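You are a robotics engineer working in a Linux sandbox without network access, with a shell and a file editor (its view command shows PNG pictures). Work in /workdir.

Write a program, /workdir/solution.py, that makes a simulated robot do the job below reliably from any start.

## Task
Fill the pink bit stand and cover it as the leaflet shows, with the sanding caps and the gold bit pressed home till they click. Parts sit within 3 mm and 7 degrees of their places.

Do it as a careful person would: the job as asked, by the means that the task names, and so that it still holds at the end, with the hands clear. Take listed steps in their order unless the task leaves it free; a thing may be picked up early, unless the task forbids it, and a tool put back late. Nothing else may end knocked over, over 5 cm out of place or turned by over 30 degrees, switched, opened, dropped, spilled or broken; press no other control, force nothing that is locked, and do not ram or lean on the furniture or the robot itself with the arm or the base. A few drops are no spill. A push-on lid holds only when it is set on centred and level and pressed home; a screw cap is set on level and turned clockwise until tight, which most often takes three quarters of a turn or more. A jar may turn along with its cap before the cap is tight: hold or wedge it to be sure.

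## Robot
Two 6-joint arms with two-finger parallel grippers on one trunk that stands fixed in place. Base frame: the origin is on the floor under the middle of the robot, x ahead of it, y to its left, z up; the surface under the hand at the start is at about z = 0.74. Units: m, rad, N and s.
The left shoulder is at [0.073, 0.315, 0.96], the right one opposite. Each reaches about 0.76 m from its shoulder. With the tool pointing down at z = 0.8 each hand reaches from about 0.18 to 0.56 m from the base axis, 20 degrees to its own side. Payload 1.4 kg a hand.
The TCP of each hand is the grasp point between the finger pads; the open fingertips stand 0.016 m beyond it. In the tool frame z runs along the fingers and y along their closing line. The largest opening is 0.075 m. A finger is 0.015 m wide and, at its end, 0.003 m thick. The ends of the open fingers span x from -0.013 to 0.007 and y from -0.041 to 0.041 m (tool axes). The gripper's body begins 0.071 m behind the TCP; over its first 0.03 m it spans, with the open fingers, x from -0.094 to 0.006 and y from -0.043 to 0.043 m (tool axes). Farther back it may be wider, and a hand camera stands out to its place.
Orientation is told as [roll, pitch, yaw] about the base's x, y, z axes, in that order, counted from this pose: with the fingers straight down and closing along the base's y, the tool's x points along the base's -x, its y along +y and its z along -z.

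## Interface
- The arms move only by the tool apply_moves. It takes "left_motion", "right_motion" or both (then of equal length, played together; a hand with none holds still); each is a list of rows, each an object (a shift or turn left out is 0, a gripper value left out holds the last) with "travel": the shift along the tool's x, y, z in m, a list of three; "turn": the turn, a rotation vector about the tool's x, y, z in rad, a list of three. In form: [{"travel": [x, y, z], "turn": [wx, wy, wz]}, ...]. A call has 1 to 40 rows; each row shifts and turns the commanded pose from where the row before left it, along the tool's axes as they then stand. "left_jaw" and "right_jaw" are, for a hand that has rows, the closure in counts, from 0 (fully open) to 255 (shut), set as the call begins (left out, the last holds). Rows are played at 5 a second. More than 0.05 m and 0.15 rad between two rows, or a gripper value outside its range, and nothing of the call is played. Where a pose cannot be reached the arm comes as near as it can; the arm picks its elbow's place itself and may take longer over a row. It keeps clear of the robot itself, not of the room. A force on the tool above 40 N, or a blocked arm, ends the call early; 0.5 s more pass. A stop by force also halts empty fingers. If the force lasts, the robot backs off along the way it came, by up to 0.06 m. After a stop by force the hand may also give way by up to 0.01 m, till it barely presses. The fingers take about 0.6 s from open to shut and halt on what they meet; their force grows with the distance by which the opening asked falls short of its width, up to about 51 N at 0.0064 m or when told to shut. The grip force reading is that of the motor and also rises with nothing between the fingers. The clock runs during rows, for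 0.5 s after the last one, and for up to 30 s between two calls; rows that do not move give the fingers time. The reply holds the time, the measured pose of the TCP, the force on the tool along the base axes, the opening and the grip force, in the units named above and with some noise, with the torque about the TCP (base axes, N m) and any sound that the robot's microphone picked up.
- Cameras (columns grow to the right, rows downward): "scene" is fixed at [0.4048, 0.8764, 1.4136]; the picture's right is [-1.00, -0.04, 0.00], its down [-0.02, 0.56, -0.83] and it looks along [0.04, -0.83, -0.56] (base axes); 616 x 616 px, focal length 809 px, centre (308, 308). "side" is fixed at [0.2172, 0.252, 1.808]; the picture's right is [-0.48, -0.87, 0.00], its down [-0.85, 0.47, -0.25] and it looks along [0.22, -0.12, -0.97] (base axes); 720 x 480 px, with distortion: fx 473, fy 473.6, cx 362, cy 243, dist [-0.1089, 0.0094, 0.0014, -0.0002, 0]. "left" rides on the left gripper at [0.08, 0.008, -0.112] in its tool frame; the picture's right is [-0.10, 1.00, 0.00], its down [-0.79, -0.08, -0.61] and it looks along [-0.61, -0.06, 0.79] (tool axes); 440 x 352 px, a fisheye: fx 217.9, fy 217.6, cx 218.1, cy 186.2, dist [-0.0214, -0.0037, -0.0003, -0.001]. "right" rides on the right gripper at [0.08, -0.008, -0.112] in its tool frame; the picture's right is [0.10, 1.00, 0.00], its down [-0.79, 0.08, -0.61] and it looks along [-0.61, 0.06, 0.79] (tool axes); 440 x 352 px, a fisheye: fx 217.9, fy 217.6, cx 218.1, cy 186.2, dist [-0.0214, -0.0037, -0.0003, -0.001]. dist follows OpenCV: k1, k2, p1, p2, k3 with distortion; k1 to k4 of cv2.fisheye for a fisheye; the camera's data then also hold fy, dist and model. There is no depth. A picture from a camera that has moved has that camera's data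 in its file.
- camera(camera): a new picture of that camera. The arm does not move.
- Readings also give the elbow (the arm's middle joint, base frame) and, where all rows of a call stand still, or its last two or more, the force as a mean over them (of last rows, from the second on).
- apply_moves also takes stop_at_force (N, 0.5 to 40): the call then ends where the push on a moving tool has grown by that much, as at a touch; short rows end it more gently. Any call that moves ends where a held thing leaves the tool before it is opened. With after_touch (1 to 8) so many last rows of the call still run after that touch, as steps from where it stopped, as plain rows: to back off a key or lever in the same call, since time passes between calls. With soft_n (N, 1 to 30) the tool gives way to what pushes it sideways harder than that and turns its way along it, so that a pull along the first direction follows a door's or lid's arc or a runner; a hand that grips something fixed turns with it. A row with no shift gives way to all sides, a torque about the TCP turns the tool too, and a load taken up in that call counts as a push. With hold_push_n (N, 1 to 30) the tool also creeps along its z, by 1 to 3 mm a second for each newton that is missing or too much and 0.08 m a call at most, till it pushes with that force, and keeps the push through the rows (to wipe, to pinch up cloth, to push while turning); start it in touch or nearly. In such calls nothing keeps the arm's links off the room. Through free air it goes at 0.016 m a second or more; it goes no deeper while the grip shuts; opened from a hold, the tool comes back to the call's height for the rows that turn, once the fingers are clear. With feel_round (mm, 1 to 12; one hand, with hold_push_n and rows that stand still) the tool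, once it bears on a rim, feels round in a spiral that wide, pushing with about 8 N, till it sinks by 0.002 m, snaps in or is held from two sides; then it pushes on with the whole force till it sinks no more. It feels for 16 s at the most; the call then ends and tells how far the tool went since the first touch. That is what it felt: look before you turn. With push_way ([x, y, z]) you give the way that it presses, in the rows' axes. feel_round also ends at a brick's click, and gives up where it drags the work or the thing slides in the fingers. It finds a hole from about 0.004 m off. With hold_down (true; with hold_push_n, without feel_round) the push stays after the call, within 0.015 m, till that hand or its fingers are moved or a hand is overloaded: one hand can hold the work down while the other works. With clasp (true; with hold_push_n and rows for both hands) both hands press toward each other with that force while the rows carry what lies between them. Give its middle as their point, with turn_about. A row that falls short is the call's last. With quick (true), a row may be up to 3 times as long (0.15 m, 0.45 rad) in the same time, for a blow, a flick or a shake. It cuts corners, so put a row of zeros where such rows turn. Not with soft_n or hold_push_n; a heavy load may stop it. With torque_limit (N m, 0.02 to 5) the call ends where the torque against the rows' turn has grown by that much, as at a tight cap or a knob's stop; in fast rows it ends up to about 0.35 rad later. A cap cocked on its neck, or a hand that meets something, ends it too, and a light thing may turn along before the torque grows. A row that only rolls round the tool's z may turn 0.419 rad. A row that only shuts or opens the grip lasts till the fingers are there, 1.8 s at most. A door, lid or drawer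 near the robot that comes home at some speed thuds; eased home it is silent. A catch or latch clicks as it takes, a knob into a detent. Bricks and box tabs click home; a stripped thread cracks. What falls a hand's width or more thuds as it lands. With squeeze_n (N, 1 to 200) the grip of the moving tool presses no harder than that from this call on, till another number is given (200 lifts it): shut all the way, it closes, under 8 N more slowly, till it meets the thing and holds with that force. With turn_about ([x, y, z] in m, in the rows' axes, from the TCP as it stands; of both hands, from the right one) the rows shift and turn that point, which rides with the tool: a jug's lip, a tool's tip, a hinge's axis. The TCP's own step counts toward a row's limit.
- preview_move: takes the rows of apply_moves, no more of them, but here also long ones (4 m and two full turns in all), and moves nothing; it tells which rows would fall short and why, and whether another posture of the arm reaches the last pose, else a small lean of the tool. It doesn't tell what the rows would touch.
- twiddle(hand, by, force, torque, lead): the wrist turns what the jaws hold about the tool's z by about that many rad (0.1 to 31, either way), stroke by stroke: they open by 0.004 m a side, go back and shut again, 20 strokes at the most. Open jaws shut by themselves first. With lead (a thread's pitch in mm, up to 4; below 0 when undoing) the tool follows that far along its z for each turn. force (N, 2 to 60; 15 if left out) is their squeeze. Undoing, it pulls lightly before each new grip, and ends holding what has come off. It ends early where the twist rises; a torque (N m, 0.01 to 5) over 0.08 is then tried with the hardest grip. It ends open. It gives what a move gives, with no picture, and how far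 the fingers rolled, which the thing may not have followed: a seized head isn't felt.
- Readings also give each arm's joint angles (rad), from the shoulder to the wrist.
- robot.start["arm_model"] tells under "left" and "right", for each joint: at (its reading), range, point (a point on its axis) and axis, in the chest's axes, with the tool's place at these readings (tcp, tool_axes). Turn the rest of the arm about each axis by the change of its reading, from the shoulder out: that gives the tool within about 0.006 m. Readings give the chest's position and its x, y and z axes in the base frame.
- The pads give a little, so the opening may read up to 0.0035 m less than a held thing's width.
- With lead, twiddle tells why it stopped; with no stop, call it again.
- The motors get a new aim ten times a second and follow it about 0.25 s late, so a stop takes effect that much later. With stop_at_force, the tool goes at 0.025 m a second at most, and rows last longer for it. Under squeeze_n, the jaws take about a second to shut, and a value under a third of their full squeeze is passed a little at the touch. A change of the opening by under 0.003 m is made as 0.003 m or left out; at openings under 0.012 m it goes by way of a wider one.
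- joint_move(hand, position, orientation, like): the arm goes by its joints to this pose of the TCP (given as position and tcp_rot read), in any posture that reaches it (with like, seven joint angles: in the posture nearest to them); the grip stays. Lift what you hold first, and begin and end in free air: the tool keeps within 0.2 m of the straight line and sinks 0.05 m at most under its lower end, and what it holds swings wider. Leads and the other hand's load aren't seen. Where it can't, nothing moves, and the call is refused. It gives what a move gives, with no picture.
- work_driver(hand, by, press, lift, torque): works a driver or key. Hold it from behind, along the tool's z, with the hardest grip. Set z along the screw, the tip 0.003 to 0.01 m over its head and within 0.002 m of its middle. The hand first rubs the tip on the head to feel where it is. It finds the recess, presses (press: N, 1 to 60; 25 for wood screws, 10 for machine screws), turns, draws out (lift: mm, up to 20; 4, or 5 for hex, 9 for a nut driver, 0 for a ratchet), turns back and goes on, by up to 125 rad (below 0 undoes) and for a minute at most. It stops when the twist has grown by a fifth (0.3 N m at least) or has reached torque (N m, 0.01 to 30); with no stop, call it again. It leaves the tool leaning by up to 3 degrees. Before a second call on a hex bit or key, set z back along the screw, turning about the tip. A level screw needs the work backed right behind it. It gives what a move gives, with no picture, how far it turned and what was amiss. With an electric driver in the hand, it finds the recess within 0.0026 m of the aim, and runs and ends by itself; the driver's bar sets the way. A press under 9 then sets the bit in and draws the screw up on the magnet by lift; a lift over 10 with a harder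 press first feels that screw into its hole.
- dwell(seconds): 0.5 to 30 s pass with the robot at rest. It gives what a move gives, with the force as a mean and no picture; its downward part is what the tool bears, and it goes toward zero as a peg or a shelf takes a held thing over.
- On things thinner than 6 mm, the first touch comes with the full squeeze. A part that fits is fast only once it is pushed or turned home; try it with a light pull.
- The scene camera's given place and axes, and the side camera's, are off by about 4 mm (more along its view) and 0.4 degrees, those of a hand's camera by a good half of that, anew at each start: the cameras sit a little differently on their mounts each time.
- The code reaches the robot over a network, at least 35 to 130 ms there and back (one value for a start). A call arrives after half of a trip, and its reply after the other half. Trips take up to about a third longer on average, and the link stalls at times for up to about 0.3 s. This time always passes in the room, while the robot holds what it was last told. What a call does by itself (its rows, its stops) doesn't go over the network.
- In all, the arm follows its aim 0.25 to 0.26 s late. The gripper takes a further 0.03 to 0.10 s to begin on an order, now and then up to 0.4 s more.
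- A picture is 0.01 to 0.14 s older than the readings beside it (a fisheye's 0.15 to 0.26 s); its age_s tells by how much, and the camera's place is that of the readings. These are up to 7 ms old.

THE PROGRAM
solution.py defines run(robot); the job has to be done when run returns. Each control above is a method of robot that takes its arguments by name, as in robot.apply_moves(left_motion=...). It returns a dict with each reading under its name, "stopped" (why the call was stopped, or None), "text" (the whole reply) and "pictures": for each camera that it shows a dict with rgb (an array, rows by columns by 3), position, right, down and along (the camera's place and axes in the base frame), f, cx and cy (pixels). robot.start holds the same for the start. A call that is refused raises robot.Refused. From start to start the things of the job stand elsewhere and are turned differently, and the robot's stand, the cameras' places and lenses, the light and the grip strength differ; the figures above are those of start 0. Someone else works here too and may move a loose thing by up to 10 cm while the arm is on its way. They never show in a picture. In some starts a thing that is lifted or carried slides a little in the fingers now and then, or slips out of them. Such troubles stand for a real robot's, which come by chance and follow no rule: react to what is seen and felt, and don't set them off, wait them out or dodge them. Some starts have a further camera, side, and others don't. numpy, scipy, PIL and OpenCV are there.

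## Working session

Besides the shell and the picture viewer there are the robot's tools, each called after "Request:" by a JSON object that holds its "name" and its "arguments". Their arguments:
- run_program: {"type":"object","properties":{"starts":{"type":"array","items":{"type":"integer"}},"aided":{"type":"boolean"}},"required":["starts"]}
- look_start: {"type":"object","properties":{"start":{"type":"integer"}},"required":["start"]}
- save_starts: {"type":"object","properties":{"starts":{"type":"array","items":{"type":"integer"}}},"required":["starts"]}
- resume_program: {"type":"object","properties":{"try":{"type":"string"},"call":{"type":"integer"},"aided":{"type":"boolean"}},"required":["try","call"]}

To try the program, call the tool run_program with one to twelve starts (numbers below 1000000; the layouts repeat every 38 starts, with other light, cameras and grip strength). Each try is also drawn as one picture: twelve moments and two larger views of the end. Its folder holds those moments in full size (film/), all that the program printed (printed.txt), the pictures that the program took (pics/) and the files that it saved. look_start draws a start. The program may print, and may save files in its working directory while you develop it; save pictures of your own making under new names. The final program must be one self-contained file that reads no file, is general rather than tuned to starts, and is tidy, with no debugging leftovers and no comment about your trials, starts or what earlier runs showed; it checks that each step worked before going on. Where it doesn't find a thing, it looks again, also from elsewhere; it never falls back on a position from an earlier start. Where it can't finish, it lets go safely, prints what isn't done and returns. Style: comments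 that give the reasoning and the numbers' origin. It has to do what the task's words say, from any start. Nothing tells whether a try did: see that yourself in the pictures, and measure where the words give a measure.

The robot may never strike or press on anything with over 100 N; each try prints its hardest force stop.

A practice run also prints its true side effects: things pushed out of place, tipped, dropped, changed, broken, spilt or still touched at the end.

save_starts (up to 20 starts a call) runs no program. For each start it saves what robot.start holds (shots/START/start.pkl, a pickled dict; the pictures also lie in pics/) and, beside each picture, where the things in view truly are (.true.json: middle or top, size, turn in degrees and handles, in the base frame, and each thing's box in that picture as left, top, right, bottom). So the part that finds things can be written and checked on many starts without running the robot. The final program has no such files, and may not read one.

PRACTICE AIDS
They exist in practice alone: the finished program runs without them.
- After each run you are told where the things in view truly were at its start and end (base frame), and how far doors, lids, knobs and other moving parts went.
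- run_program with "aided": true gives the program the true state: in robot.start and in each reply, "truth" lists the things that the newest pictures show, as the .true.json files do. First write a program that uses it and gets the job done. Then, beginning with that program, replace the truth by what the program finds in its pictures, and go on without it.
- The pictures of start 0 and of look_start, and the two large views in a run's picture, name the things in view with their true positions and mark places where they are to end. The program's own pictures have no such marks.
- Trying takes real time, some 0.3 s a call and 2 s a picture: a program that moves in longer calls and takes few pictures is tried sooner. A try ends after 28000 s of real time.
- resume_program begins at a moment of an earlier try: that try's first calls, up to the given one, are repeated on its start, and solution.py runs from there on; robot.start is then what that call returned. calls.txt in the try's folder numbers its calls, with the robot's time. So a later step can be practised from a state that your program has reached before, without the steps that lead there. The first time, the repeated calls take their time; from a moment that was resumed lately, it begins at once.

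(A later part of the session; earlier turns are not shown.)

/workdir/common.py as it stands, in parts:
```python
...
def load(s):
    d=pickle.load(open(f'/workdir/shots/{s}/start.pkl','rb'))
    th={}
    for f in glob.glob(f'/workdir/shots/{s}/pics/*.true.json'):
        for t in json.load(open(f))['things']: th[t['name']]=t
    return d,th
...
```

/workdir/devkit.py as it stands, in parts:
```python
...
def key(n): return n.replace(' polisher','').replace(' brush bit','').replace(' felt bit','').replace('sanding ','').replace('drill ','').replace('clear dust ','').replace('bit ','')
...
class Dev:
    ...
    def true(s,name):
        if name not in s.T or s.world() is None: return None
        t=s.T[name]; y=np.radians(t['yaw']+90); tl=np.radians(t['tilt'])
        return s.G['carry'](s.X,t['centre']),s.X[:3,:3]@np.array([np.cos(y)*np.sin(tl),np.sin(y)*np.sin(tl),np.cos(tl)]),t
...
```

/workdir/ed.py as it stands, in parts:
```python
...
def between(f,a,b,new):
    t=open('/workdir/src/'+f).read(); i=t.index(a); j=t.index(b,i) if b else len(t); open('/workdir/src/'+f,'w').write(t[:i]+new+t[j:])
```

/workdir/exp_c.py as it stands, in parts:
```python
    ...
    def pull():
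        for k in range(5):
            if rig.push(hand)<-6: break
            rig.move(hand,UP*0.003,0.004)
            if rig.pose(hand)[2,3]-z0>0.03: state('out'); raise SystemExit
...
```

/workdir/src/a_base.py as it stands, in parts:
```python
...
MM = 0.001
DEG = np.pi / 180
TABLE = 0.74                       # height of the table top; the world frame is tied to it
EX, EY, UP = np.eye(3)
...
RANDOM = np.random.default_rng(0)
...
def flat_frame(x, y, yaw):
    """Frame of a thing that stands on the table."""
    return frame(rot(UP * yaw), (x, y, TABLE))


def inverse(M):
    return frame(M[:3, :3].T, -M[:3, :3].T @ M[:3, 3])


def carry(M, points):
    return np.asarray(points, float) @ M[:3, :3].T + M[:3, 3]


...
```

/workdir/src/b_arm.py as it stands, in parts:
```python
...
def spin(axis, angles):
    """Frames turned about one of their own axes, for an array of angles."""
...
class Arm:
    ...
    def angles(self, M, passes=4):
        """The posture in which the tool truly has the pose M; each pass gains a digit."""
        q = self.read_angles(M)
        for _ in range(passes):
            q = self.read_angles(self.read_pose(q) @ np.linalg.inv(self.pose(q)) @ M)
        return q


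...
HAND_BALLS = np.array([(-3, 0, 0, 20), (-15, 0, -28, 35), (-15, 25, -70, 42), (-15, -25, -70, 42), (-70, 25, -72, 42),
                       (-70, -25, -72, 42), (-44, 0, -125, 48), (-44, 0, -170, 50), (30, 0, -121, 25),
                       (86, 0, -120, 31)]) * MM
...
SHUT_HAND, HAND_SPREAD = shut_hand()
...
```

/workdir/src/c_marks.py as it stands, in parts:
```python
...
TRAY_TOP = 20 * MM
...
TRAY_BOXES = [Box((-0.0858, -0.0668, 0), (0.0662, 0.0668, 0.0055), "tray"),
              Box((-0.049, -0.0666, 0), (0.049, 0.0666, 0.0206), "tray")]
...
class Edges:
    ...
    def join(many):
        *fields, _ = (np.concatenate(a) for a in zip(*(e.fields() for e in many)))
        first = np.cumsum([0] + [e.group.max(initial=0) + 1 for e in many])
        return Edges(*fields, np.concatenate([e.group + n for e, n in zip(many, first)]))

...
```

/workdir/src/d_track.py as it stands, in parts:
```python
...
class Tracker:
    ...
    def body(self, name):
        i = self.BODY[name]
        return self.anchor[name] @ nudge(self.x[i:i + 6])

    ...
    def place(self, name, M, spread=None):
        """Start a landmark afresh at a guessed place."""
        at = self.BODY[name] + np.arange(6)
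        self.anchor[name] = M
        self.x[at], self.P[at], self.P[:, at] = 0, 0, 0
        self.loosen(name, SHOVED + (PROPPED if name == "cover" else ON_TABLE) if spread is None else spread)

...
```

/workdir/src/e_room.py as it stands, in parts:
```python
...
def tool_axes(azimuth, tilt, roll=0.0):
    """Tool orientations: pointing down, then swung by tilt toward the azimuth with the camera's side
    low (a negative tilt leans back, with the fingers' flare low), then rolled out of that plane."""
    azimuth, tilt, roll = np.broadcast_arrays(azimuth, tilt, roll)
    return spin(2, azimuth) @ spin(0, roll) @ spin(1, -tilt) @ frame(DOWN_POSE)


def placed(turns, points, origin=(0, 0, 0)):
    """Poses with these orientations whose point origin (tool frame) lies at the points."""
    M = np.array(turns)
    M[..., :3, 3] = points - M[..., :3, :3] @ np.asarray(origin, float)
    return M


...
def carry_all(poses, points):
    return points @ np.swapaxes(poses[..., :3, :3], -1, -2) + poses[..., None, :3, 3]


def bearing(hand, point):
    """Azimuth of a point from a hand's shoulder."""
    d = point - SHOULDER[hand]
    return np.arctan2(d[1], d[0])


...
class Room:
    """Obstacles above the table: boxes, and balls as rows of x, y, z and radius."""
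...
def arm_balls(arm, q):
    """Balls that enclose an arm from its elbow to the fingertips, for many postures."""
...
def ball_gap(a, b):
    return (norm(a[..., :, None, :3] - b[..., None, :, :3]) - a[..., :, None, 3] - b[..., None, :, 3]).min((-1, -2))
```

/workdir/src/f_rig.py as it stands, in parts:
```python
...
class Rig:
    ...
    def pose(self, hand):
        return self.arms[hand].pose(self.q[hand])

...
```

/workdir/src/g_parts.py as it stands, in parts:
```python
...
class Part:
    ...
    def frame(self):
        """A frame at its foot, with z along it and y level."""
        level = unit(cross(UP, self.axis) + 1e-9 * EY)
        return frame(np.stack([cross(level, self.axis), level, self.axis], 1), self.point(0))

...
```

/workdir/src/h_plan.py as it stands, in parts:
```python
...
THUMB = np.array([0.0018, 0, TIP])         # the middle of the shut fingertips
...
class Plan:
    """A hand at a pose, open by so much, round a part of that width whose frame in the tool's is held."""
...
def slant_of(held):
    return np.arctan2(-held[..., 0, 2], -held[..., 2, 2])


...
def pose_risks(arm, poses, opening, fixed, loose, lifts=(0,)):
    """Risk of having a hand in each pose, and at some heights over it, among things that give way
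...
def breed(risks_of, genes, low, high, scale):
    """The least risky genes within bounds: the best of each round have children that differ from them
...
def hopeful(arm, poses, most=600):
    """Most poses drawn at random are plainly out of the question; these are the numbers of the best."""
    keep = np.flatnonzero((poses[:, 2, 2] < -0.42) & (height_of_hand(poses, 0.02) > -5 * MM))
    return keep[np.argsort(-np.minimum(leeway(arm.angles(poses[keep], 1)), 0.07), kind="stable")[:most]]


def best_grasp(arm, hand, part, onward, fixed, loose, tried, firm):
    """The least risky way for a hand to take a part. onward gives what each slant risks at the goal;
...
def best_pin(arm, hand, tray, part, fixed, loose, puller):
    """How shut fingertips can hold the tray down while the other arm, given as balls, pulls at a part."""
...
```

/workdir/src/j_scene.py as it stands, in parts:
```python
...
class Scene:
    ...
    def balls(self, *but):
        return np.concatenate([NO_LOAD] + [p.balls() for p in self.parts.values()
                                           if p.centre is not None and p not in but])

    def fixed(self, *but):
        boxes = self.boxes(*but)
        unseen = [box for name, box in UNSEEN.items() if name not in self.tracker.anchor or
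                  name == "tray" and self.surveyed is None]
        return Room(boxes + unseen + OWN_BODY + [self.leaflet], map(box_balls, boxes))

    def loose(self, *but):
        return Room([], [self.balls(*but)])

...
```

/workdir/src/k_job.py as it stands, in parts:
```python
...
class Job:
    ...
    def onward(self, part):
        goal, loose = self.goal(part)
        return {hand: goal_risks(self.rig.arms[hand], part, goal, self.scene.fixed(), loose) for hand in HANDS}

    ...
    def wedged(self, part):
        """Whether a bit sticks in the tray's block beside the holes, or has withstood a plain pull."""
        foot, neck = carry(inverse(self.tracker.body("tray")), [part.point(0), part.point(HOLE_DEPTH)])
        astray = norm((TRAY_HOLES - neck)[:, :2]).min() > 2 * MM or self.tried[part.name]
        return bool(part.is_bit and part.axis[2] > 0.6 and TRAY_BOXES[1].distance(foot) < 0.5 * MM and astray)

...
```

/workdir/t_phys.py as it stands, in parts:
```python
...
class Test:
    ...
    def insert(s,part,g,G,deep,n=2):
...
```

```bash
cd /workdir; cat src/d_track.py src/b_arm.py; sed -n 1,60p src/c_marks.py
```

```text
from c_marks import *


# ---------------------------------------------------------------- calibration on the job
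# The motors' readings miss the fingertips by more than a hole is wide, and differently in each
# posture. So every picture of a hand is matched to the stand, the tray and the hand's own fingers,
# and one Kalman filter learns from that where the landmarks are and how each arm is truly built.

SLACK = 1.2e-3                     # rad of play in each joint ...
SLACK_TRAVEL = 0.15                # ... which is new after the joint has turned this far
LANDMARKS = {"tray": (tray_edges, tray_guesses), "stand": (stand_edges, stand_guesses),
             "plate": (plate_edges, plate_guesses), "cover": (cover_edges, cover_guesses)}
ON_TABLE = np.array([0, 0, 0.3 * MM, 2e-3, 2e-3, 0])      # a landmark lies flat, but for this
PROPPED = np.array([0, 0, 3 * MM, 0.06, 0.03, 0])         # the cover need not
IN_HAND = np.array([3 * MM, 3 * MM, 3 * MM, 0.03, 0.03, 0.03])      # how well a hand knows what it holds
SHOVED = np.array([0.01, 0.01, 0, 0, 0, 0.08])            # how well a footprint gives its place
TOUCHED = SHOVED / 30                                     # how far a landmark may go when it is touched


class Match:
    """A body fitted to its edges in a view whose pose is given in the body's frame, within a spread."""

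    def __init__(self, view, edges, spread):
        uv, normal = edges.in_picture(view)
        seen = view.shows(uv)
        J = pixel_slopes(view, edges.point[seen], normal[seen])
        doubt = np.sqrt(np.percentile(np.sum(J @ spread * J, 1), 90))          # in pixels
        first = np.zeros(6)
        if doubt > 1.5:
            shift, _ = best_shift(view, edges, int(min(3.5 * doubt, 40)))
            first = np.linalg.solve(np.linalg.inv(spread) + J.T @ J / 4, J.T @ normal[seen] @ shift / 4)
        motion, self.spread, agreeing = register(view, edges, spread, first, np.clip(2 * doubt, 4, 9))
        self.seen = inverse(view.pose) @ motion                               # its frame in the camera's
        # 22 is the 0.1 % point of chi-square with six degrees of freedom. In a wide search a mere
        # corner of a body fits in many places.
        self.likely = twist(motion) @ np.linalg.solve(spread, twist(motion)) < 22 and (doubt < 6 or seen.mean() > 0.55)
        # Long edges agree however far a body has slid along them, so its x and y are counted apart.
        telling = (1 - edges.tangent[:, :2] ** 2) * view.shows(view.project(carry(motion, edges.point)))[:, None]
        self.support = np.min(agreeing @ telling)
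        self.share = np.min((agreeing @ telling + 1) / (telling.sum(0) + 3))


class Tracker:
    ARM = {"left": 0, "right": 54}        # 48 errors of the build, then the 6 joints' play
    BODY = {name: 108 + 6 * k for k, name in enumerate(LANDMARKS)}

    def __init__(self):
        self.arms = {hand: Arm(hand) for hand in HANDS}
        self.anchor = {}                  # for each landmark found, the frame its motion counts from
        # The sizes are those that the robot's description gives: millimetres and some degrees.
        build = np.tile([3 * MM] * 3 + [0.015] * 3, (8, 1))
        build[0] = 0.02
        build[range(6), 3 + np.array(JOINT_AXES)] = 0.05
        build[7] = [2.2 * MM] * 3 + [4e-3] * 3
        self.build = build.ravel()
        arm = np.r_[self.build, [SLACK] * 6]
        self.P = np.diag(np.r_[arm, arm, np.zeros(6 * len(LANDMARKS))] ** 2)
        self.x = np.zeros(len(self.P))

    def body(self, name):
        i = self.BODY[name]
        return self.anchor[name] @ nudge(self.x[i:i + 6])

    def camera(self, hand, q):
        return self.arms[hand].pose(q) @ self.arms[hand].true_mount

    def apply(self, step):
        self.x += step
        for hand, i in self.ARM.items():
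            errors = self.x[i:i + 48].reshape(8, 6).copy()
            errors[range(6), 3 + np.array(JOINT_AXES)] += self.x[i + 48:i + 54]
            self.arms[hand].set_errors(errors)

    def joints_turned(self, hand, turns):
        at = self.ARM[hand] + 48 + np.arange(6)
        kept = np.exp(-np.abs(turns) / SLACK_TRAVEL)
        self.P[at] *= kept[:, None]
        self.P[:, at] *= kept
        self.P[at, at] += (1 - kept ** 2) * SLACK ** 2
        self.x[at] *= kept
        self.apply(0)

    def loosen(self, name, spread):
        at = self.BODY[name] + np.arange(6)
        self.P[at, at] += np.square(spread)

    def slopes(self, hand, q, name):
        """A landmark's frame (for None: the hand's own), and how it seems to move for the hand's
        camera with each unknown."""
        arm, i = self.arms[hand], self.ARM[hand]
        frames = arm.chain(q, arm.true_links)
        frames.append(frames[-1] @ arm.true_mount)
        M = self.body(name) if name else frames[6]
        G = np.zeros((6, len(self.x)))
        into = -np.kron(np.eye(2), M[:3, :3].T)
        for k in range(8) if name else [7]:
            G[:, i + 6 * k:i + 6 * k + 6] = into @ twist_slopes(frames[k], M[:3, 3])
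        G[:, i + 48:i + 54] = G[:, i + 6 * np.arange(6) + 3 + np.array(JOINT_AXES)]
        if name:
            G[:, self.BODY[name]:self.BODY[name] + 6] = np.eye(6)
        return M, G

    def prominence(self, view, name):
        """How large a known landmark shows in a picture."""
        if name not in self.anchor:
            return 0
        local = view.seen_from(self.body(name))
        points = LANDMARKS[name][0](local.eye).point
        return np.mean(local.shows(local.project(points)) * local.scale(points))

    def match(self, view, hand, q, name):
        """Fit a landmark or the fingers; None if too little of it is in the picture."""
        M, G = self.slopes(hand, q, name)
        view.pose = self.camera(hand, q)
        local = view.seen_from(M)
        edges = LANDMARKS[name][0](local.eye) if name else finger_edges()
        if local.shows(local.project(edges.point)).sum() >= 25:
            return Match(local, edges, G @ self.P @ G.T)

    def learn(self, hand, q, name, match):
        """Move all unknowns so that the body lies before the camera as it was fitted."""
        for _ in range(2):
            M, G = self.slopes(hand, q, name)
            S = G @ self.P @ G.T
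            gain = np.linalg.solve(S, G @ self.P).T
            self.apply(gain @ twist(inverse(M) @ self.camera(hand, q) @ match.seen))
        self.P -= gain @ (S - match.spread) @ gain.T
        self.P = (self.P + self.P.T) / 2

    def place(self, name, M, spread=None):
        """Start a landmark afresh at a guessed place."""
        at = self.BODY[name] + np.arange(6)
        self.anchor[name] = M
        self.x[at], self.P[at], self.P[:, at] = 0, 0, 0
        self.loosen(name, SHOVED + (PROPPED if name == "cover" else ON_TABLE) if spread is None else spread)

    def explanations(self, view, hand, q, name):
        """Copies of the filter, in growing order of what they suppose has happened."""
        if name in self.anchor:
            yield [copy.deepcopy(self)]
            trial = copy.deepcopy(self)                  # the arm is off more than usual, or a nudge
            at = self.ARM[hand] + 48 + np.arange(6)
            trial.P[at, at] += (5 * SLACK) ** 2
            at = self.ARM[hand] + np.arange(48)
            trial.P[at, at] += (0.1 * self.build) ** 2
            trial.loosen(name, SHOVED / 4)
            yield [trial]
        view.pose = self.camera(hand, q)                 # not found yet, or carried off
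        guesses = LANDMARKS[name][1](view)
        trials = [copy.deepcopy(self) for _ in guesses]
        for trial, M in zip(trials, guesses):
            trial.place(name, M)
        yield trials

    def follow(self, view, hand, q, name):
        """Learn from one landmark in one picture. Returns whether it showed."""
        before = 0
        for trials in self.explanations(view, hand, q, name):
            fits = [(match, trial) for trial in trials if (match := trial.match(view, hand, q, name))]
            if not fits:
                break
            match, trial = max(fits, key=lambda fit: fit[0].support)
            afresh = not np.array_equal(trial.anchor[name], self.anchor.get(name))
            # In the right place some 0.5 to 0.85 of the edges agree, and in a wrong one under 0.4.
            enough = match.share > max(0.5, before + 0.2) and match.support > 14 if afresh else match.share > 0.42
            before = max(before, match.share * match.likely)
            if match.likely and enough:
                first = not self.anchor
                self.anchor, self.x, self.P = trial.anchor, trial.x, trial.P
                self.learn(hand, q, name, match)
                if first:
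                    self.tie_world(name)
                return True
        return False

    def tie_world(self, name):
        """Let the world's frame be the first landmark's, so that what has been found stays put while
        the arms are still being learnt."""
        at = self.BODY[name] + np.array([0, 1, 5])
        self.P -= self.P[:, at] @ np.linalg.solve(self.P[np.ix_(at, at)] + 1e-10 * np.eye(3), self.P[at])

    def see_fingers(self, view, hand, q):
        match = self.match(view, hand, q, None)
        if match and match.share > 0.55:
            self.learn(hand, q, None, match)
from a_base import *


# ---------------------------------------------------------------- the arms
# Lengths and ranges are those of robot.start["arm_model"]. Both arms are built alike: a turn about
# the upright, three pitch joints, a yaw joint and a roll, whose axis passes 44 mm beside the TCP.

SHOULDER = {"left": np.array([0.06, 0.3, 0.96]), "right": np.array([0.06, -0.3, 0.96])}
UPPER_ARM, FOREARM, FOREARM_RISE, WRIST, HAND, HAND_OFFSET = 0.264, 0.245, 0.06, 0.074, 0.1663, 0.044
JOINT_AXES = (2, 1, 1, 1, 2, 0)
ELBOW_KINK = np.arctan2(FOREARM_RISE, FOREARM)
LOW_LIMIT = np.array([-2.0, -1.536, ELBOW_KINK + 0.2 - np.pi / 2, -1.536, -1.536, -2.06])
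HIGH_LIMIT = np.array([2.0, 2.06, 1.48, 1.536, 1.536, 2.06])


def spin(axis, angles):
    """Frames turned about one of their own axes, for an array of angles."""
    M = np.zeros(np.shape(angles) + (4, 4))
    a, b = (axis + 1) % 3, (axis + 2) % 3
    M[..., axis, axis] = M[..., 3, 3] = 1
    M[..., a, a] = M[..., b, b] = np.cos(angles)
    M[..., b, a] = np.sin(angles)
    M[..., a, b] = -M[..., b, a]
    return M


def twist_slopes(M, point):
    """Shift of a point and turn (world axes) for each of the six small motions of frame M."""
    R = M[:3, :3]
    return np.block([[R, cross(R.T, point - M[:3, 3]).T], [np.zeros((3, 3)), R]])


class Arm:
    """Kinematics of one arm, as its motors read it and as it truly is. The difference is a small
    motion ahead of each joint, one at the TCP and one at the camera's mount."""

    def __init__(self, hand):
        self.shoulder = SHOULDER[hand]
        steps = (self.shoulder, (0.02, 0, 0), (0, 0, UPPER_ARM), (FOREARM, 0, FOREARM_RISE), (WRIST, 0, 0), (0, 0, 0))
        self.links = [frame(None, p) for p in steps] + [frame(rot(EY * np.pi / 2), (HAND, 0, -HAND_OFFSET))]
        self.mount = np.eye(4)             # the camera in the tool's frame, as it is given
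        self.set_errors(np.zeros(48))

    def set_errors(self, x):
        small = [nudge(v) for v in x.reshape(8, 6)]
        self.true_links = [link @ e for link, e in zip(self.links, small)]
        self.true_mount = self.mount @ small[7]

    def chain(self, q, links):
        """The frames ahead of the six joints, then the tool's. q may hold many postures."""
        frames = [links[0]]
        for i, axis in enumerate(JOINT_AXES):
            frames.append(frames[-1] @ spin(axis, q[..., i]) @ links[i + 1])
        return frames

    def read_pose(self, q):
        return self.chain(q, self.links)[-1]

    def pose(self, q):
        return self.chain(q, self.true_links)[-1]

    def jacobian(self, q, point):
        frames = self.chain(q, self.true_links)
        return np.stack([twist_slopes(M, point)[:, 3 + axis] for M, axis in zip(frames, JOINT_AXES)], 1)

    def read_angles(self, M):
        """The posture (elbow up) in which the motors read the pose M."""
        x, z = M[..., :3, 0], M[..., :3, 2]
        w = M[..., :3, 3] - HAND * z - HAND_OFFSET * x - self.shoulder
        base = np.arctan2(w[..., 1], w[..., 0])
        R = spin(2, -base)[..., :3, :3] @ M[..., :3, :3]
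        pitch = np.arctan2(-R[..., 2, 2], R[..., 0, 2])
        yaw = np.arcsin(np.clip(R[..., 1, 2], -1, 1))
        R = (spin(2, -yaw) @ spin(1, -pitch))[..., :3, :3] @ R
        roll = np.arctan2(R[..., 1, 0], -R[..., 2, 0])
        out = np.hypot(w[..., 0], w[..., 1]) - 0.02 - WRIST * np.cos(pitch)
        up = w[..., 2] + WRIST * np.sin(pitch)
        fore = np.hypot(FOREARM, FOREARM_RISE)
        bend = np.arccos(np.clip((out * out + up * up - UPPER_ARM ** 2 - fore ** 2) / (2 * UPPER_ARM * fore), -1, 1))
        lean = np.arctan2(out, up) - np.arctan2(fore * np.sin(bend), UPPER_ARM + fore * np.cos(bend))
        elbow = bend + ELBOW_KINK - np.pi / 2
        return np.stack([base, lean, elbow, pitch - lean - elbow, yaw, roll], -1)

    def angles(self, M, passes=4):
        """The posture in which the tool truly has the pose M; each pass gains a digit."""
        q = self.read_angles(M)
        for _ in range(passes):
            q = self.read_angles(self.read_pose(q) @ np.linalg.inv(self.pose(q)) @ M)
        return q


def leeway(q):
    """Least distance of a posture from the joints' limits; negative if it is out of reach."""
    return np.minimum(q - LOW_LIMIT, HIGH_LIMIT - q).min(-1)


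def reading_pose(reply, hand):
    roll, pitch, yaw = reply[hand + "_tcp_rot"]
    return frame(rot(UP * yaw) @ rot(EY * pitch) @ rot(EX * roll) @ DOWN_POSE, reply[hand + "_position"])


# ---------------------------------------------------------------- the shape of a hand
# From the robot's data and from pictures that one hand took of the other. A finger is a wedge:
# straight on the camera's side, flaring on the other, and thicker toward its root.

TIP, FINGER_EDGE, WIDE_OPEN = 0.016, 0.0065, 0.075
FINGER_Z = np.array([-0.071, -0.052, -0.046, -0.033, -0.012, 0.004, TIP])
FINGER_FLARE = np.array([-0.094, -0.094, -0.072, -0.050, -0.030, -0.016, -0.003])
FINGER_THICK = np.array([0.030, 0.027, 0.023, 0.0165, 0.0075, 0.0046, 0.0025])
HAND_BOXES = [Box((-0.094, -0.050, -0.100), (0.007, 0.050, -0.062)),      # body
              Box((-0.076, -0.032, -0.200), (-0.012, 0.032, -0.100)),     # motor and roll joint
              Box((-0.012, -0.010, -0.130), (0.070, 0.010, -0.112)),      # camera's boom
              Box((0.070, -0.020, -0.137), (0.102, 0.020, -0.103))]       # camera
# A rougher cover of the same, to keep the two arms apart: x, y, z and radius.
HAND_BALLS = np.array([(-3, 0, 0, 20), (-15, 0, -28, 35), (-15, 25, -70, 42), (-15, -25, -70, 42), (-70, 25, -72, 42),
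                       (-70, -25, -72, 42), (-44, 0, -125, 48), (-44, 0, -170, 50), (30, 0, -121, 25),
                       (86, 0, -120, 31)]) * MM


def within_pad(p):
    """How far points (tool frame) lie inside the fingers' side view; 0.7 is the cosine of the flare."""
    x, z = p[..., 0], p[..., 2]
    return np.minimum(np.minimum(FINGER_EDGE - x, TIP - z), 0.7 * (x - np.interp(z, FINGER_Z, FINGER_FLARE)))


def finger_distance(p, opening):
    """Signed distance of points (tool frame) from the nearer finger."""
    y, z = np.abs(p[..., 1]) - opening / 2, p[..., 2]
    a = np.maximum(-within_pad(p), FINGER_Z[0] - z)
    b = np.maximum(-y, 0.95 * (y - np.interp(z, FINGER_Z, FINGER_THICK)))
    return np.hypot(np.maximum(a, 0), np.maximum(b, 0)) + np.minimum(np.maximum(a, b), 0)


def hand_distance(p, opening):
    d = finger_distance(p, opening)
    behind = p[..., 2] < -0.02
    d[behind] = np.min([d[behind]] + [box.distance(p[behind]) for box in HAND_BOXES], 0)
    return d


def shut_hand():
    """Points on the edges of a shut hand, dense at the fingertips, and how each moves as it opens."""
    rows = []
    for z in (TIP, 0.012, 0.007, 0.001, -0.005, -0.012, -0.022, -0.033, -0.046, -0.052):
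        flare, thick = np.interp(z, FINGER_Z, FINGER_FLARE), np.interp(z, FINGER_Z, FINGER_THICK)
        rows += [(x, side * y, z, side / 2) for x in np.linspace(flare, FINGER_EDGE, 3)
                 for y in (0, thick) for side in (-1, 1)]
    for box in HAND_BOXES:
        xs, ys, zs = np.linspace(box.low, box.high, 3).T
        rows += [(x, y, z, 0) for x in xs for y in ys for z in zs]
    rows = np.array(rows)
    return rows[:, :3], rows[:, 3:] * EY


SHUT_HAND, HAND_SPREAD = shut_hand()


def hand_points(opening):
    return SHUT_HAND + np.asarray(opening)[..., None, None] * HAND_SPREAD
from b_arm import *


# ---------------------------------------------------------------- the landmarks
# Sizes are measured from pictures, in frames under the middle of each block, plate or cover.

STAND_TOP = 20 * MM
STAND_BOXES = [Box((-0.1035, -0.0423, 0), (0.152, 0.0423, 0.0077), "stand"),
               Box((-0.094, -0.0335, 0), (0.094, 0.0335, 0.019), "stand")]       # under its chamfer
STAND_FACE = Box((-0.0929, -0.0324, 0), (0.0929, 0.0324, STAND_TOP))
CUP = np.array([0.125, 0, 0.050])            # middle of the cup's rim
CUP_BOX = Box((0.110, -0.015, 0), (0.140, 0.015, 0.050), "stand")
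STAND_COLOUR = np.array([120.0, 88.0, 96.0])
# The leaflet's plan: for each bit its hole (mm), and the radius and colour of the ring round it.
RINGS = {"orange": (-75, 16, 7.6, (180, 96, 58)), "blue": (-45, 16, 7.6, (61, 74, 139)),
         "green": (-15, 16, 7.6, (70, 112, 73)), "yellow": (15, 16, 7.6, (180, 153, 73)),
         "pink": (45, 16, 7.6, (183, 113, 141)), "white": (75, 16, 7.6, (189, 178, 181)),
         "small mandrel": (-60, -16, 6.1, (102, 67, 57)), "medium mandrel": (-30, -16, 7.3, (102, 67, 57)),
         "large mandrel": (0, -16, 8.7, (102, 67, 57)), "purple": (30, -16, 7.6, (86, 53, 107)),
         "red": (60, -16, 7.6, (137, 50, 54))}
HOLES = {name: np.array([x * MM, y * MM, STAND_TOP]) for name, (x, y, _, _) in RINGS.items()}

TRAY_TOP = 20 * MM
LEDGE = 6 * MM
TRAY_BOXES = [Box((-0.0858, -0.0668, 0), (0.0662, 0.0668, 0.0055), "tray"),
              Box((-0.049, -0.0666, 0), (0.049, 0.0666, 0.0206), "tray")]
TRAY_COLOUR = np.array([68.0, 77.0, 84.0])
TRAY_HOLES = grid(np.arange(-1, 2) * 0.032, np.arange(-1.5, 2) * 0.032, TRAY_TOP).reshape(-1, 3)
HOLE_DEPTH = 14 * MM                       # in both

PLATE_BOX = Box((-0.075, -0.105, 0), (0.075, 0.105, 0.006), "tray")
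HOLDER = np.array([0.050, 0.061, 0.006])     # where the handpiece's foot stands on the plate
HOLDER_BOX = Box(HOLDER - (0.015, 0.015, 0), HOLDER + (0.015, 0.015, 0.032), "tray")

COVER_BOX = Box((-0.097, -0.036, 0), (0.097, 0.036, 0.059))
KNOB_BOX = Box((-0.009, -0.009, 0.059), (0.009, 0.009, 0.075))
COVER_RIM = np.array([0.0952, 0.0344, 0.058])      # a corner of the purple upper frame's centre line
PURPLE = unit([-0.1, -0.65, 0.75])         # colour weights that see it against wood, plate and stand
LIGHT = unit(np.ones(3))                   # colour weights that see brightness


def tint(colour, against):
    """Weights that see a colour but give zero for another one in any light or shade."""
    b = unit(against)
    return unit(colour - (colour @ b) * b)


class Edges:
    """Points on the edges of a thing: place, tangent, outward direction, the colour weights under
    which the picture gets darker on the way out, and the number of the edge that each is on."""

    def __init__(self, point, tangent, outward, weight, group=0):
        self.point = np.reshape(point, (-1, 3))
        self.tangent, self.outward, self.weight = (
            np.broadcast_to(a, self.point.shape) for a in (tangent, outward, weight))
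        self.group = np.broadcast_to(group, len(self.point))

    def fields(self):
        return self.point, self.tangent, self.outward, self.weight, self.group
```

```bash
cd /workdir; ls runs/038_start0/film; sed -n '/===== orange 1/,/draw t 327/p' runs/038_start0/log.txt | cut -c1-140
```

```text
00_0s.png
01_47s.png
02_112s.png
03_158s.png
04_237s.png
05_335s.png
06_488s.png
07_699s.png
08_978s.png
09_1155s.png
10_1359s.png
11_1537s.png
===== orange 1 t 194.7
  [v34 look l ts call 102]
  [v35 look l t call 104]
  [v36 look l t call 106]
  [v37 look l ts call 108]
  fit blue m0.58 [543, 272, 781] [0.0, 0.0, 1.0] err [ 0.3 -0.2 -0. ] tilt 0
  fit yellow m0.68 [442, 322, 746] [-0.66, 0.76, 0.0] err [-0.5  0.9 -2. ] tilt 97
  fit pink m0.38 [583, 280, 746] [-0.71, 0.7, -0.06] err [  0.3 -12.8   0.6] tilt 90
  fit white m0.31 [576, 229, 746] [-0.8, -0.6, -0.01] err [ 6.  18.3  0.2] tilt 90
  fit purple m0.63 [537, 240, 781] [0.0, 0.0, 1.0] err [ 0.   0.2 -0. ] tilt 0
  fit red m0.61 [467, 222, 778] [0.0, 0.0, 1.0] err [-0.7 -0.5 -0. ] tilt 0
  fit small cap m0.57 [429, 188, 749] [-0.07, 0.89, 0.45] err [ 0.3 -0.9 -2.5] tilt 90
  fit medium cap m0.64 [454, 270, 755] [0.0, 0.0, 1.0] err [-0.5  0.4  0.1] tilt 0
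  fit large cap m0.63 [443, 225, 758] [0.0, 0.0, 1.0] 
  fit small mandrel m0.67 [396, 249, 744] [0.65, -0.76, -0.08] err [-142.9   50.6  -20.4] tilt 0
  fit medium mandrel m0.50 [595, 256, 746] [0.77, 0.34, -0.54] err [198.5  -8.9   7.8] tilt 94
  fit large mandrel m0.30 [569, 268, 745] [-0.99, 0.15, -0.04] err [-1.8 21.1 -2.3] tilt 93
  [v38 look l t call 111]
  [v39 look l ts call 113]
  [v40 look l ts call 115]
  [v41 look l st call 117]
  [v42 look l ts call 119]
  [v43 look l t call 121]
  fit orange m0.63 [519, 283, 779] [0.0, 0.0, 1.0] err [ 0.3 -0.2 -0.6] tilt 1
  fit pink m0.47 [585, 273, 746] [-0.39, -0.92, 0.01] err [-0.9 -0.3 -0. ] tilt 90
  fit white m0.52 [581, 233, 746] [0.15, 0.99, 0.0] err [-0.3  1.7 -0. ] tilt 90
  fit small mandrel m0.51 [530, 209, 779] [0.0, 0.0, 1.0] err [ 0.2 -0.4 -0.1] tilt 0
  fit medium mandrel m0.63 [395, 249, 745] [0.7, -0.72, 0.03] err [-0.6 -1.  -1.5] tilt 94
  fit large mandrel m0.41 [592, 254, 746] [0.72, 0.7, 0.0] err [-2.2 -0.1 -1.8] tilt 93
  [v44 look l t call 123]
  [v45 look l ts call 125]
  [v46 look l ts call 127]
  fit orange m0.64 [519, 283, 779] [0.0, 0.0, 1.0] err [ 0.1 -0.1 -0.6] tilt 1
options [(np.float64(0.02), 'orange', True)]
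take orange left risk 0.02 slant -2 w 12.0 open 23 z [0.01, -0.04, -1.0] foot [-1.1  0.  38. ] h [27.3]
pin 0.12 [-46.7 -29.9 -11.6] [ 0.6  0.5 -0.6]
  [v47 look r t call 130]
  press [ 1.   1.6 -2.2] 4.2 0
  press [ 2.3  2.5 -1.5] 7.0 0
  press [ 2.1  3.  -0.4] 8.3 0
  press [2.4 3.7 0.6] 10.4 0
  press [1.2 3.3 1.9] 12.4 0
  press [1.7 2.2 2.3] 15.6 0
  [v48 look l t call 145]
recheck 0.42 1.0 [ 0.4 -0.8  0. ] ['tray']
miss [ 0.5 -0.1  0.8] push -0.9
  [v49 down l  call 150]
width 10.6 planned 12.0
  [v50 look l  call 152]
   tray share 0.49 30.68
draw t 316 ahead 0.0 drawn -0.0 F [0.1, 1.1, 0.1] pin 15.4 op 10.6 tilt 0.91 true [0.515, 0.292, 0.767] 1 ref [0.527, 0.218, 0.765]
  [v51 look l  call 154]
   tray share 0.48 31.1
draw t 317 ahead 1.4 drawn -0.1 F [-3.9, 0.6, -2.7] pin 15.5 op 10.6 tilt 0.78 true [0.514, 0.292, 0.768] 1 ref [0.527, 0.219, 0.766]
  [v52 look l  call 156]
   tray share 0.49 32.25
draw t 318 ahead 1.8 drawn -0.1 F [1.5, 0.2, -3.2] pin 15.8 op 10.4 tilt 0.71 true [0.514, 0.292, 0.768] 1 ref [0.527, 0.219, 0.766]
  [v53 look l  call 158]
   tray share 0.48 31.58
draw t 327 ahead 3.0 drawn 0.2 F [-0.5, -0.1, -3.6] pin 16.2 op 10.6 tilt 0.39 true [0.514, 0.292, 0.77] 1 ref [0.526, 0.218, 0.766]
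```

View /workdir/runs/038_start0/film/06_488s.png

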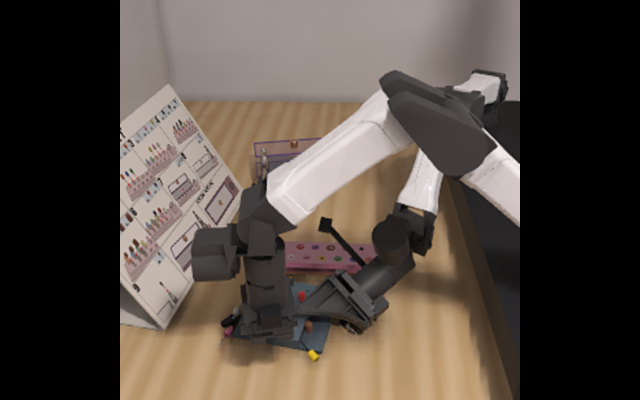

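```bash
cd /workdir; cat ed.py; sed -n 1,110p src/g_parts.py
```

```text
def sub(f,a,b):
    t=open('/workdir/src/'+f).read(); assert t.count(a)==1,(f,t.count(a),a); open('/workdir/src/'+f,'w').write(t.replace(a,b))
def between(f,a,b,new):
    t=open('/workdir/src/'+f).read(); i=t.index(a); j=t.index(b,i) if b else len(t); open('/workdir/src/'+f,'w').write(t[:i]+new+t[j:])
from f_rig import *


# ---------------------------------------------------------------- colours
# Medians from balanced pictures. The first six are what the parts are seen against.

PALETTE = {"wood": (161, 131, 99), "shaded wood": (84, 65, 46), "tray": (72, 77, 80), "shaded tray": (38, 40, 40),
           "stand": (118, 85, 90), "shaded stand": (112, 68, 76), "orange": (171, 82, 29), "blue": (34, 61, 121),
           "green": (44, 103, 53), "yellow": (165, 136, 40), "pink": (158, 89, 109), "white": (171, 160, 154),
           "purple": (63, 40, 78), "red": (124, 38, 36), "cap": (97, 62, 47), "mandrel": (34, 31, 33),
           "gold": (89, 63, 24)}
COLOURS = list(PALETTE)
BACKGROUNDS = 6


def hue_and_light(rgb):
    """Two log ratios, which shading leaves alone, and the log brightness. The 8 tames dark noise."""
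    r, g, b = np.moveaxis(np.log(np.asarray(rgb, np.float32) + 8), -1, 0)
    return r - g + 1j * (b - g), np.log(np.mean(rgb, -1, dtype=np.float32) + 8)


def colour_chances(rgb, behind):
    """For each pixel the chance of each colour of the palette; the rest is for none of them. The
    tray's and the stand's colours count only where behind says that these may show, and shade is
    far likelier on a wall."""
    hue, light = (a[..., None] for a in hue_and_light(rgb))
    centre, level = hue_and_light(list(PALETTE.values()))
    off = (hue - centre) * np.conj(centre) / np.abs(centre)
    # Noise is some 2 grey levels; gloss and blur mostly make a colour paler, not different.
    sideways = 0.025 + 2 * np.exp(-light) + 0.05 * np.abs(centre)
    paler = sideways + 0.12 * np.abs(centre)
    misfit = (off.real / paler) ** 2 + (off.imag / sideways) ** 2 + ((light - level) / 0.42) ** 2
    likely = (1 + misfit / 8) ** -6 / (sideways * paler)
    for colour in ("tray", "stand"):
        likely[..., COLOURS.index(colour)] *= behind[colour]
        likely[..., COLOURS.index("shaded " + colour)] *= behind[colour] * (1 + 5 * behind["wall"])
    return likely / (likely.sum(-1, keepdims=True) + 0.5)


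# ---------------------------------------------------------------- the small parts

SHANK, SHANK_RADIUS = 25 * MM, 1.2 * MM
OUTLINE_POINTS, OUTLINE_STEPS = 24, 46


def outlines(profile):
    """A head's silhouette at each angle between its axis and the sight line, as complex numbers (real
    part toward the top): evenly spaced points and their outward normals."""
    table = []
    for slant in np.linspace(0, np.pi / 2, OUTLINE_STEPS):
        ring = circle(32)[:, :2] * (np.cos(slant), 1)
        points = np.concatenate([ring * r + (z * np.sin(slant), 0) for z, r in profile])
        hull = cv2.convexHull(points.astype(np.float32))[:, 0] @ np.array([1, 1j])
        hull = np.r_[hull, hull[:1]]
        way = np.r_[0, np.cumsum(np.abs(np.diff(hull)))]
        at = np.arange(OUTLINE_POINTS) * way[-1] / OUTLINE_POINTS
        before, here, after = (np.interp((at + d) % way[-1], way, hull) for d in (-0.7 * MM, 0, 0.7 * MM))
        table.append((here, -1j * (after - before) / np.abs(after - before)))
    return np.array(table, np.complex64)


class Part:
    """A bit, a cap or the handpiece. Its place is that of its head's middle, and its axis runs from foot
    to top. The profile has rows of height over the foot and radius; below it a bit has its shank."""

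    def __init__(self, name, profile, waist=None):
        self.name, self.colour = name, name.split()[-1]
        self.profile = np.array(profile) * MM
        self.is_cap, self.is_bit = self.colour == "cap", bool(self.profile[0, 0])
        self.length, self.radius = self.profile.max(0)
        self.middle = (self.profile[0, 0] + self.length) / 2
        self.waist = waist or self.profile[:2, 0].mean() + 3 * MM * self.is_cap      # where it is best held
        self.outlines = outlines(self.profile - (self.middle, 0))
        # Balls along the axis that fill it: offsets from the middle, and radii.
        z = np.linspace(self.profile[0, 0] + 0.6 * self.radius, self.length - 0.7 * self.radius,
                        4 if self.length < 0.06 else 12)
        shank = [(s, SHANK_RADIUS) for s in np.arange(SHANK_RADIUS, SHANK, 4 * MM) if self.is_bit]
        self.beads = np.r_[np.c_[z, np.interp(z, *self.profile.T)], np.reshape(shank, (-1, 2))] - (self.middle, 0)
        # Points on it with which it may rest on something, from the middle.
        rings = [np.c_[r * np.array([(1, 0), (0, 1), (-1, 0), (0, -1)]), [z] * 4] for z, r in self.profile]
        self.skin = np.concatenate(rings + [[(0, 0, z)] for z, _ in shank]) - UP * self.middle
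        # Its radius at every millimetre of its height, for the pads. A mandrel has a steel collar.
        self.heights = np.arange(0.5 * MM, self.length, MM)
        self.radii = np.interp(self.heights, *self.profile.T, left=SHANK_RADIUS)
        if self.colour == "mandrel":
            self.radii[(self.heights > SHANK) & (self.heights < self.profile[0, 0])] = self.radius + 1.2 * MM
        self.centre = self.axis = None                 # None while it is held or lost
        self.last = None                               # where to begin looking for it then

    def point(self, height):
        return self.centre + (height - self.middle) * self.axis

    def frame(self):
        """A frame at its foot, with z along it and y level."""
        level = unit(cross(UP, self.axis) + 1e-9 * EY)
        return frame(np.stack([cross(level, self.axis), level, self.axis], 1), self.point(0))

    def put(self, M):
        self.centre, self.axis = carry(M, UP * self.middle), M[:3, 2]

    def lose(self, near):
        self.last, self.centre, self.axis = near, None, None

    def come_to_rest(self, boxes):
        """Take out a small error in height: it stands or lies on the table, a box or a hole's floor."""
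        skin = carry(self.frame(), self.skin + UP * self.middle)
        floor = np.full(len(skin), TABLE)
        for box in boxes:
            top = box.corners()[:, 2].max()
            over = box.distance(skin * (1, 1, 0) + UP * (top - 3 * MM)) < -1.5 * MM
```

```bash
cd /workdir; cat > /tmp/e.py <<'E'
from ed import *
between('h_plan.py','def best_pin(','def lying_frames','''def best_pin(arm, hand, tray, part, fixed, loose):
    """How shut fingertips can hold the tray down and leave the other hand room to pull at a part."""
    base, block = TRAY_BOXES
    bit = carry(inverse(tray), part.centre)[:2]
    puller = np.c_[part.centre - HAND_BALLS[:3, 2:3] * UP, HAND_BALLS[:3, 3]]

    def poses_of(genes):
        x, y, azimuth, tilt, roll = genes.T
        poses = placed(tool_axes(azimuth, tilt) @ spin(2, roll), carry(tray, np.c_[x, y, 0 * x]), THUMB)
        poses[:, 2, 3] += TRAY_TOP + 4 * MM - (carry_all(poses, SHUT_HAND[:12])[..., 2].min(1) - TABLE)
        return poses

    def risks_of(genes):
        poses, edges = poses_of(genes), np.array([base.low[:2], base.high[:2]])
        # The tray would tip about the edge from which the fingertips have the worst lever against the pull.
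        lever = ((genes[:, None, :2] - edges) / (bit - edges)).min((1, 2))
        apart = ball_gap(arm_balls(arm, arm.angles(poses, 1)), puller)
        return (pose_risks(arm, poses, 0, fixed, loose, (0, 0.008, 0.02, 0.04)) + 0.6 * (1 - lever) ** 2
                + 0.05 * genes[:, 3] ** 2 + 12 * np.maximum(0.012 - apart, 0))

    # Genes: x and y on the tray, azimuth, tilt, and the roll about the fingers.
    ahead = bearing(hand, part.centre)
    low = np.r_[block.low[:2] + 10 * MM, ahead - 1.2, 0, -2]
    high = np.r_[block.high[:2] - 10 * MM, ahead + 1.2, 62 * DEG, 2]
    genes = RANDOM.uniform(low, high, (6000, 5))
    genes = genes[hopeful(arm, poses_of(genes))]
    if not len(genes):
        return Plan()
    risk, best = breed(risks_of, genes, low, high, np.array([8 * MM, 8 * MM, 0.15, 0.08, 0.2]))
    return Plan(risk, hand, poses_of(best)[0], 0)


''')
E
python /tmp/e.py; cat > off.py <<'E'
"""offline scene from truth"""
import json,glob,sys,pickle,time; sys.path.insert(0,'/workdir/src')
import builtins
class D:
    def __getattr__(s,n): return lambda *a,**k: None
builtins.DEV=D()
from k_job import *
from devkit import key
def scene_of(s):
    class R: start=pickle.load(open(f'/workdir/shots/{s}/start.pkl','rb'))
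    job=Job(R); T={}
    for f in glob.glob(f'/workdir/shots/{s}/pics/*.true.json'):
        for t in json.load(open(f))['things']: T[key(t['name'])]=t
    sm=T['small mandrel']; Rk=flat_frame(*sm['centre'][:2],(sm['yaw']+90)*DEG)@frame(None,(-0.032,0.016,0))
    job.tracker.place('tray',Rk)
    st=T['stand']; c=[flat_frame(*st['centre'][:2],st['yaw']*DEG+k*np.pi)@frame(None,(-0.0243,0,0)) for k in (0,1)]
    job.tracker.place('stand',min(c,key=lambda M:M[1,0]+0.01*M[0,0]))
    job.scene.surveyed=Rk
    for n,p in job.parts.items():
        t=T.get(n)
        if t and n!='handpiece':
            y=np.radians(t['yaw']+90); tl=np.radians(t['tilt']); ax=np.array([np.cos(y)*np.sin(tl),np.sin(y)*np.sin(tl),np.cos(tl)])
            p.axis=UP if tl<0.2 else ax; p.centre=np.array(t['centre'])+p.axis*(p.middle-p.length/2)
    return job,T
E
cat > t_pin.py <<'E'
from off import *
for s in (0,2,3,4,5,6,10,12,13,14,20,21,26,28,31,33,34,35):
    job,T=scene_of(s); sc,rig=job.scene,job.rig; tray=job.tracker.body('tray')
    for p in job.parts.values():
        if p.centre is None or not job.wedged(p): continue
        t=time.time()
        pin=best_pin(rig.arms['right'],'right',tray,p,sc.fixed(),sc.loose())
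        loc=carry(inverse(tray),carry(pin.pose,THUMB))[:2]; bit=carry(inverse(tray),p.centre)[:2]
        e=np.array([TRAY_BOXES[0].low[:2],TRAY_BOXES[0].high[:2]]); lever=((loc-e)/(bit-e)).min()
        arm=rig.arms['right']; balls=arm_balls(arm,arm.angles(pin.pose))
        res=[]
        for m in (0.0,0.008):
            lo=Room([],[sc.balls(),balls+(0,0,0,m)])
            g=best_grasp(rig.arms['left'],'left',p,job.onward(p)['left'],sc.fixed(),lo,[],True)
            la=rig.arms['left']
            res.append(f"grasp {g.risk:.2f} slant {slant_of(g.held)/DEG:.0f} gap {ball_gap(arm_balls(la,la.angles(g.pose)),balls)/MM:.0f}")
        print(s,p.name,(bit/MM).round(),'pin',round(pin.risk,2),(loc/MM).round(),f'lever {lever:.2f}',pin.pose[:3,2].round(1),'|',' | '.join(res),round(time.time()-t,1))
E
OMP_NUM_THREADS=1 python t_pin.py
```

```text
0 orange [ 7. 56.] pin 0.12 [-22.  19.] lever 0.69 [ 0.6  0.5 -0.6] | grasp 0.01 slant 3 gap 9 | grasp 0.01 slant 3 gap 9 3.2
2 green [  4. -12.] pin 0.15 [-32.  19.] lever 0.60 [ 0.7  0.3 -0.7] | grasp 0.04 slant 25 gap -4 | grasp 0.03 slant -5 gap 8 2.8
3 orange [-22.  60.] pin 0.13 [ 6. 19.] lever 0.68 [ 0.2  0.8 -0.6] | grasp 1.84 slant 40 gap 11 | grasp 1.85 slant 40 gap -2 3.0
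4 medium mandrel [48. 63.] pin 0.13 [-5. 34.] lever 0.60 [ 0.4  0.4 -0.8] | grasp 1.98 slant 25 gap -9 | grasp 2.16 slant -5 gap 7 2.6
5 purple [9. 7.] pin 0.14 [-28. -21.] lever 0.61 [ 0.5  0.5 -0.7] | grasp 2.05 slant 4 gap 0 | grasp 2.05 slant -3 gap 7 3.3
6 green [ -3. -18.] pin 0.16 [-38.  17.] lever 0.58 [ 0.7  0.3 -0.7] | grasp 0.02 slant -10 gap -9 | grasp 0.03 slant -2 gap 9 2.7
6 yellow [-5. 32.] pin 0.16 [-39.  -0.] lever 0.58 [ 0.6  0.4 -0.7] | grasp 0.03 slant -6 gap 11 | grasp 0.03 slant -6 gap 11 2.8
10 purple [ 4. 44.] pin 0.13 [-27.  10.] lever 0.66 [ 0.6  0.5 -0.6] | grasp 0.01 slant 3 gap -0 | grasp 0.01 slant -0 gap 6 2.9
12 green [-41. -58.] pin 0.45 [ -6. -57.] lever 0.68 [ 0.3  0.8 -0.5] | grasp 0.05 slant -6 gap -3 | grasp 0.51 slant -0 gap 3 2.8
13 purple [ 3. 32.] pin 0.12 [-27.  -1.] lever 0.66 [ 0.5  0.5 -0.7] | grasp 1.83 slant 25 gap -7 | grasp 1.84 slant 25 gap -10 2.8
14 white [-2. 19.] pin 0.15 [-35. -15.] lever 0.61 [ 0.6  0.4 -0.7] | grasp 0.04 slant 25 gap -10 | grasp 0.04 slant 27 gap -14 2.8
20 medium mandrel [-36.   0.] pin 0.15 [  4. -26.] lever 0.61 [ 0.1  0.7 -0.7] | grasp 0.13 slant -12 gap 6 | grasp 0.14 slant -16 gap 15 2.7
21 green [-38.  21.] pin 0.12 [ -0. -10.] lever 0.64 [ 0.1  0.7 -0.7] | grasp 1.30 slant 50 gap -8 | grasp 1.31 slant 50 gap -3 2.7
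26 large mandrel [-24.  56.] pin 0.13 [-1. 17.] lever 0.68 [ 0.3  0.8 -0.6] | grasp 2.15 slant 0 gap 7 | grasp 2.15 slant -0 gap 11 2.9
28 blue [-16.  49.] pin 0.15 [11.  9.] lever 0.66 [ 0.2  0.9 -0.5] | grasp 0.01 slant 1 gap 11 | grasp 0.01 slant 1 gap 10 3.5
28 yellow [-48.   8.] pin 0.14 [ -7. -18.] lever 0.64 [ 0.1  0.7 -0.7] | grasp 0.01 slant -9 gap 1 | grasp 0.01 slant -11 gap 15 2.8
28 pink [-26. -32.] pin 0.2 [ 20. -49.] lever 0.50 [ 0.1  0.8 -0.6] | grasp 0.04 slant -15 gap 0 | grasp 0.04 slant -18 gap 7 3.2
31 white [-37.  11.] pin 0.15 [  4. -17.] lever 0.60 [ 0.2  0.7 -0.7] | grasp 2.05 slant -5 gap 3 | grasp 2.05 slant -9 gap 12 2.8
33 white [-36.  12.] pin 0.2 [-10. -27.] lever 0.51 [ 0.1  0.7 -0.7] | grasp 1.88 slant -25 gap 26 | grasp 1.88 slant -25 gap 25 2.4
34 green [ -4. -12.] pin 0.16 [-39.  21.] lever 0.58 [ 0.7  0.2 -0.7] | grasp 0.01 slant -1 gap -7 | grasp 0.01 slant 0 gap 8 2.6
35 blue [23. 58.] pin 0.18 [ 9. 10.] lever 0.61 [ 0.5  0.7 -0.5] | grasp 0.01 slant 2 gap -0 | grasp 0.01 slant 3 gap 21 2.3
```

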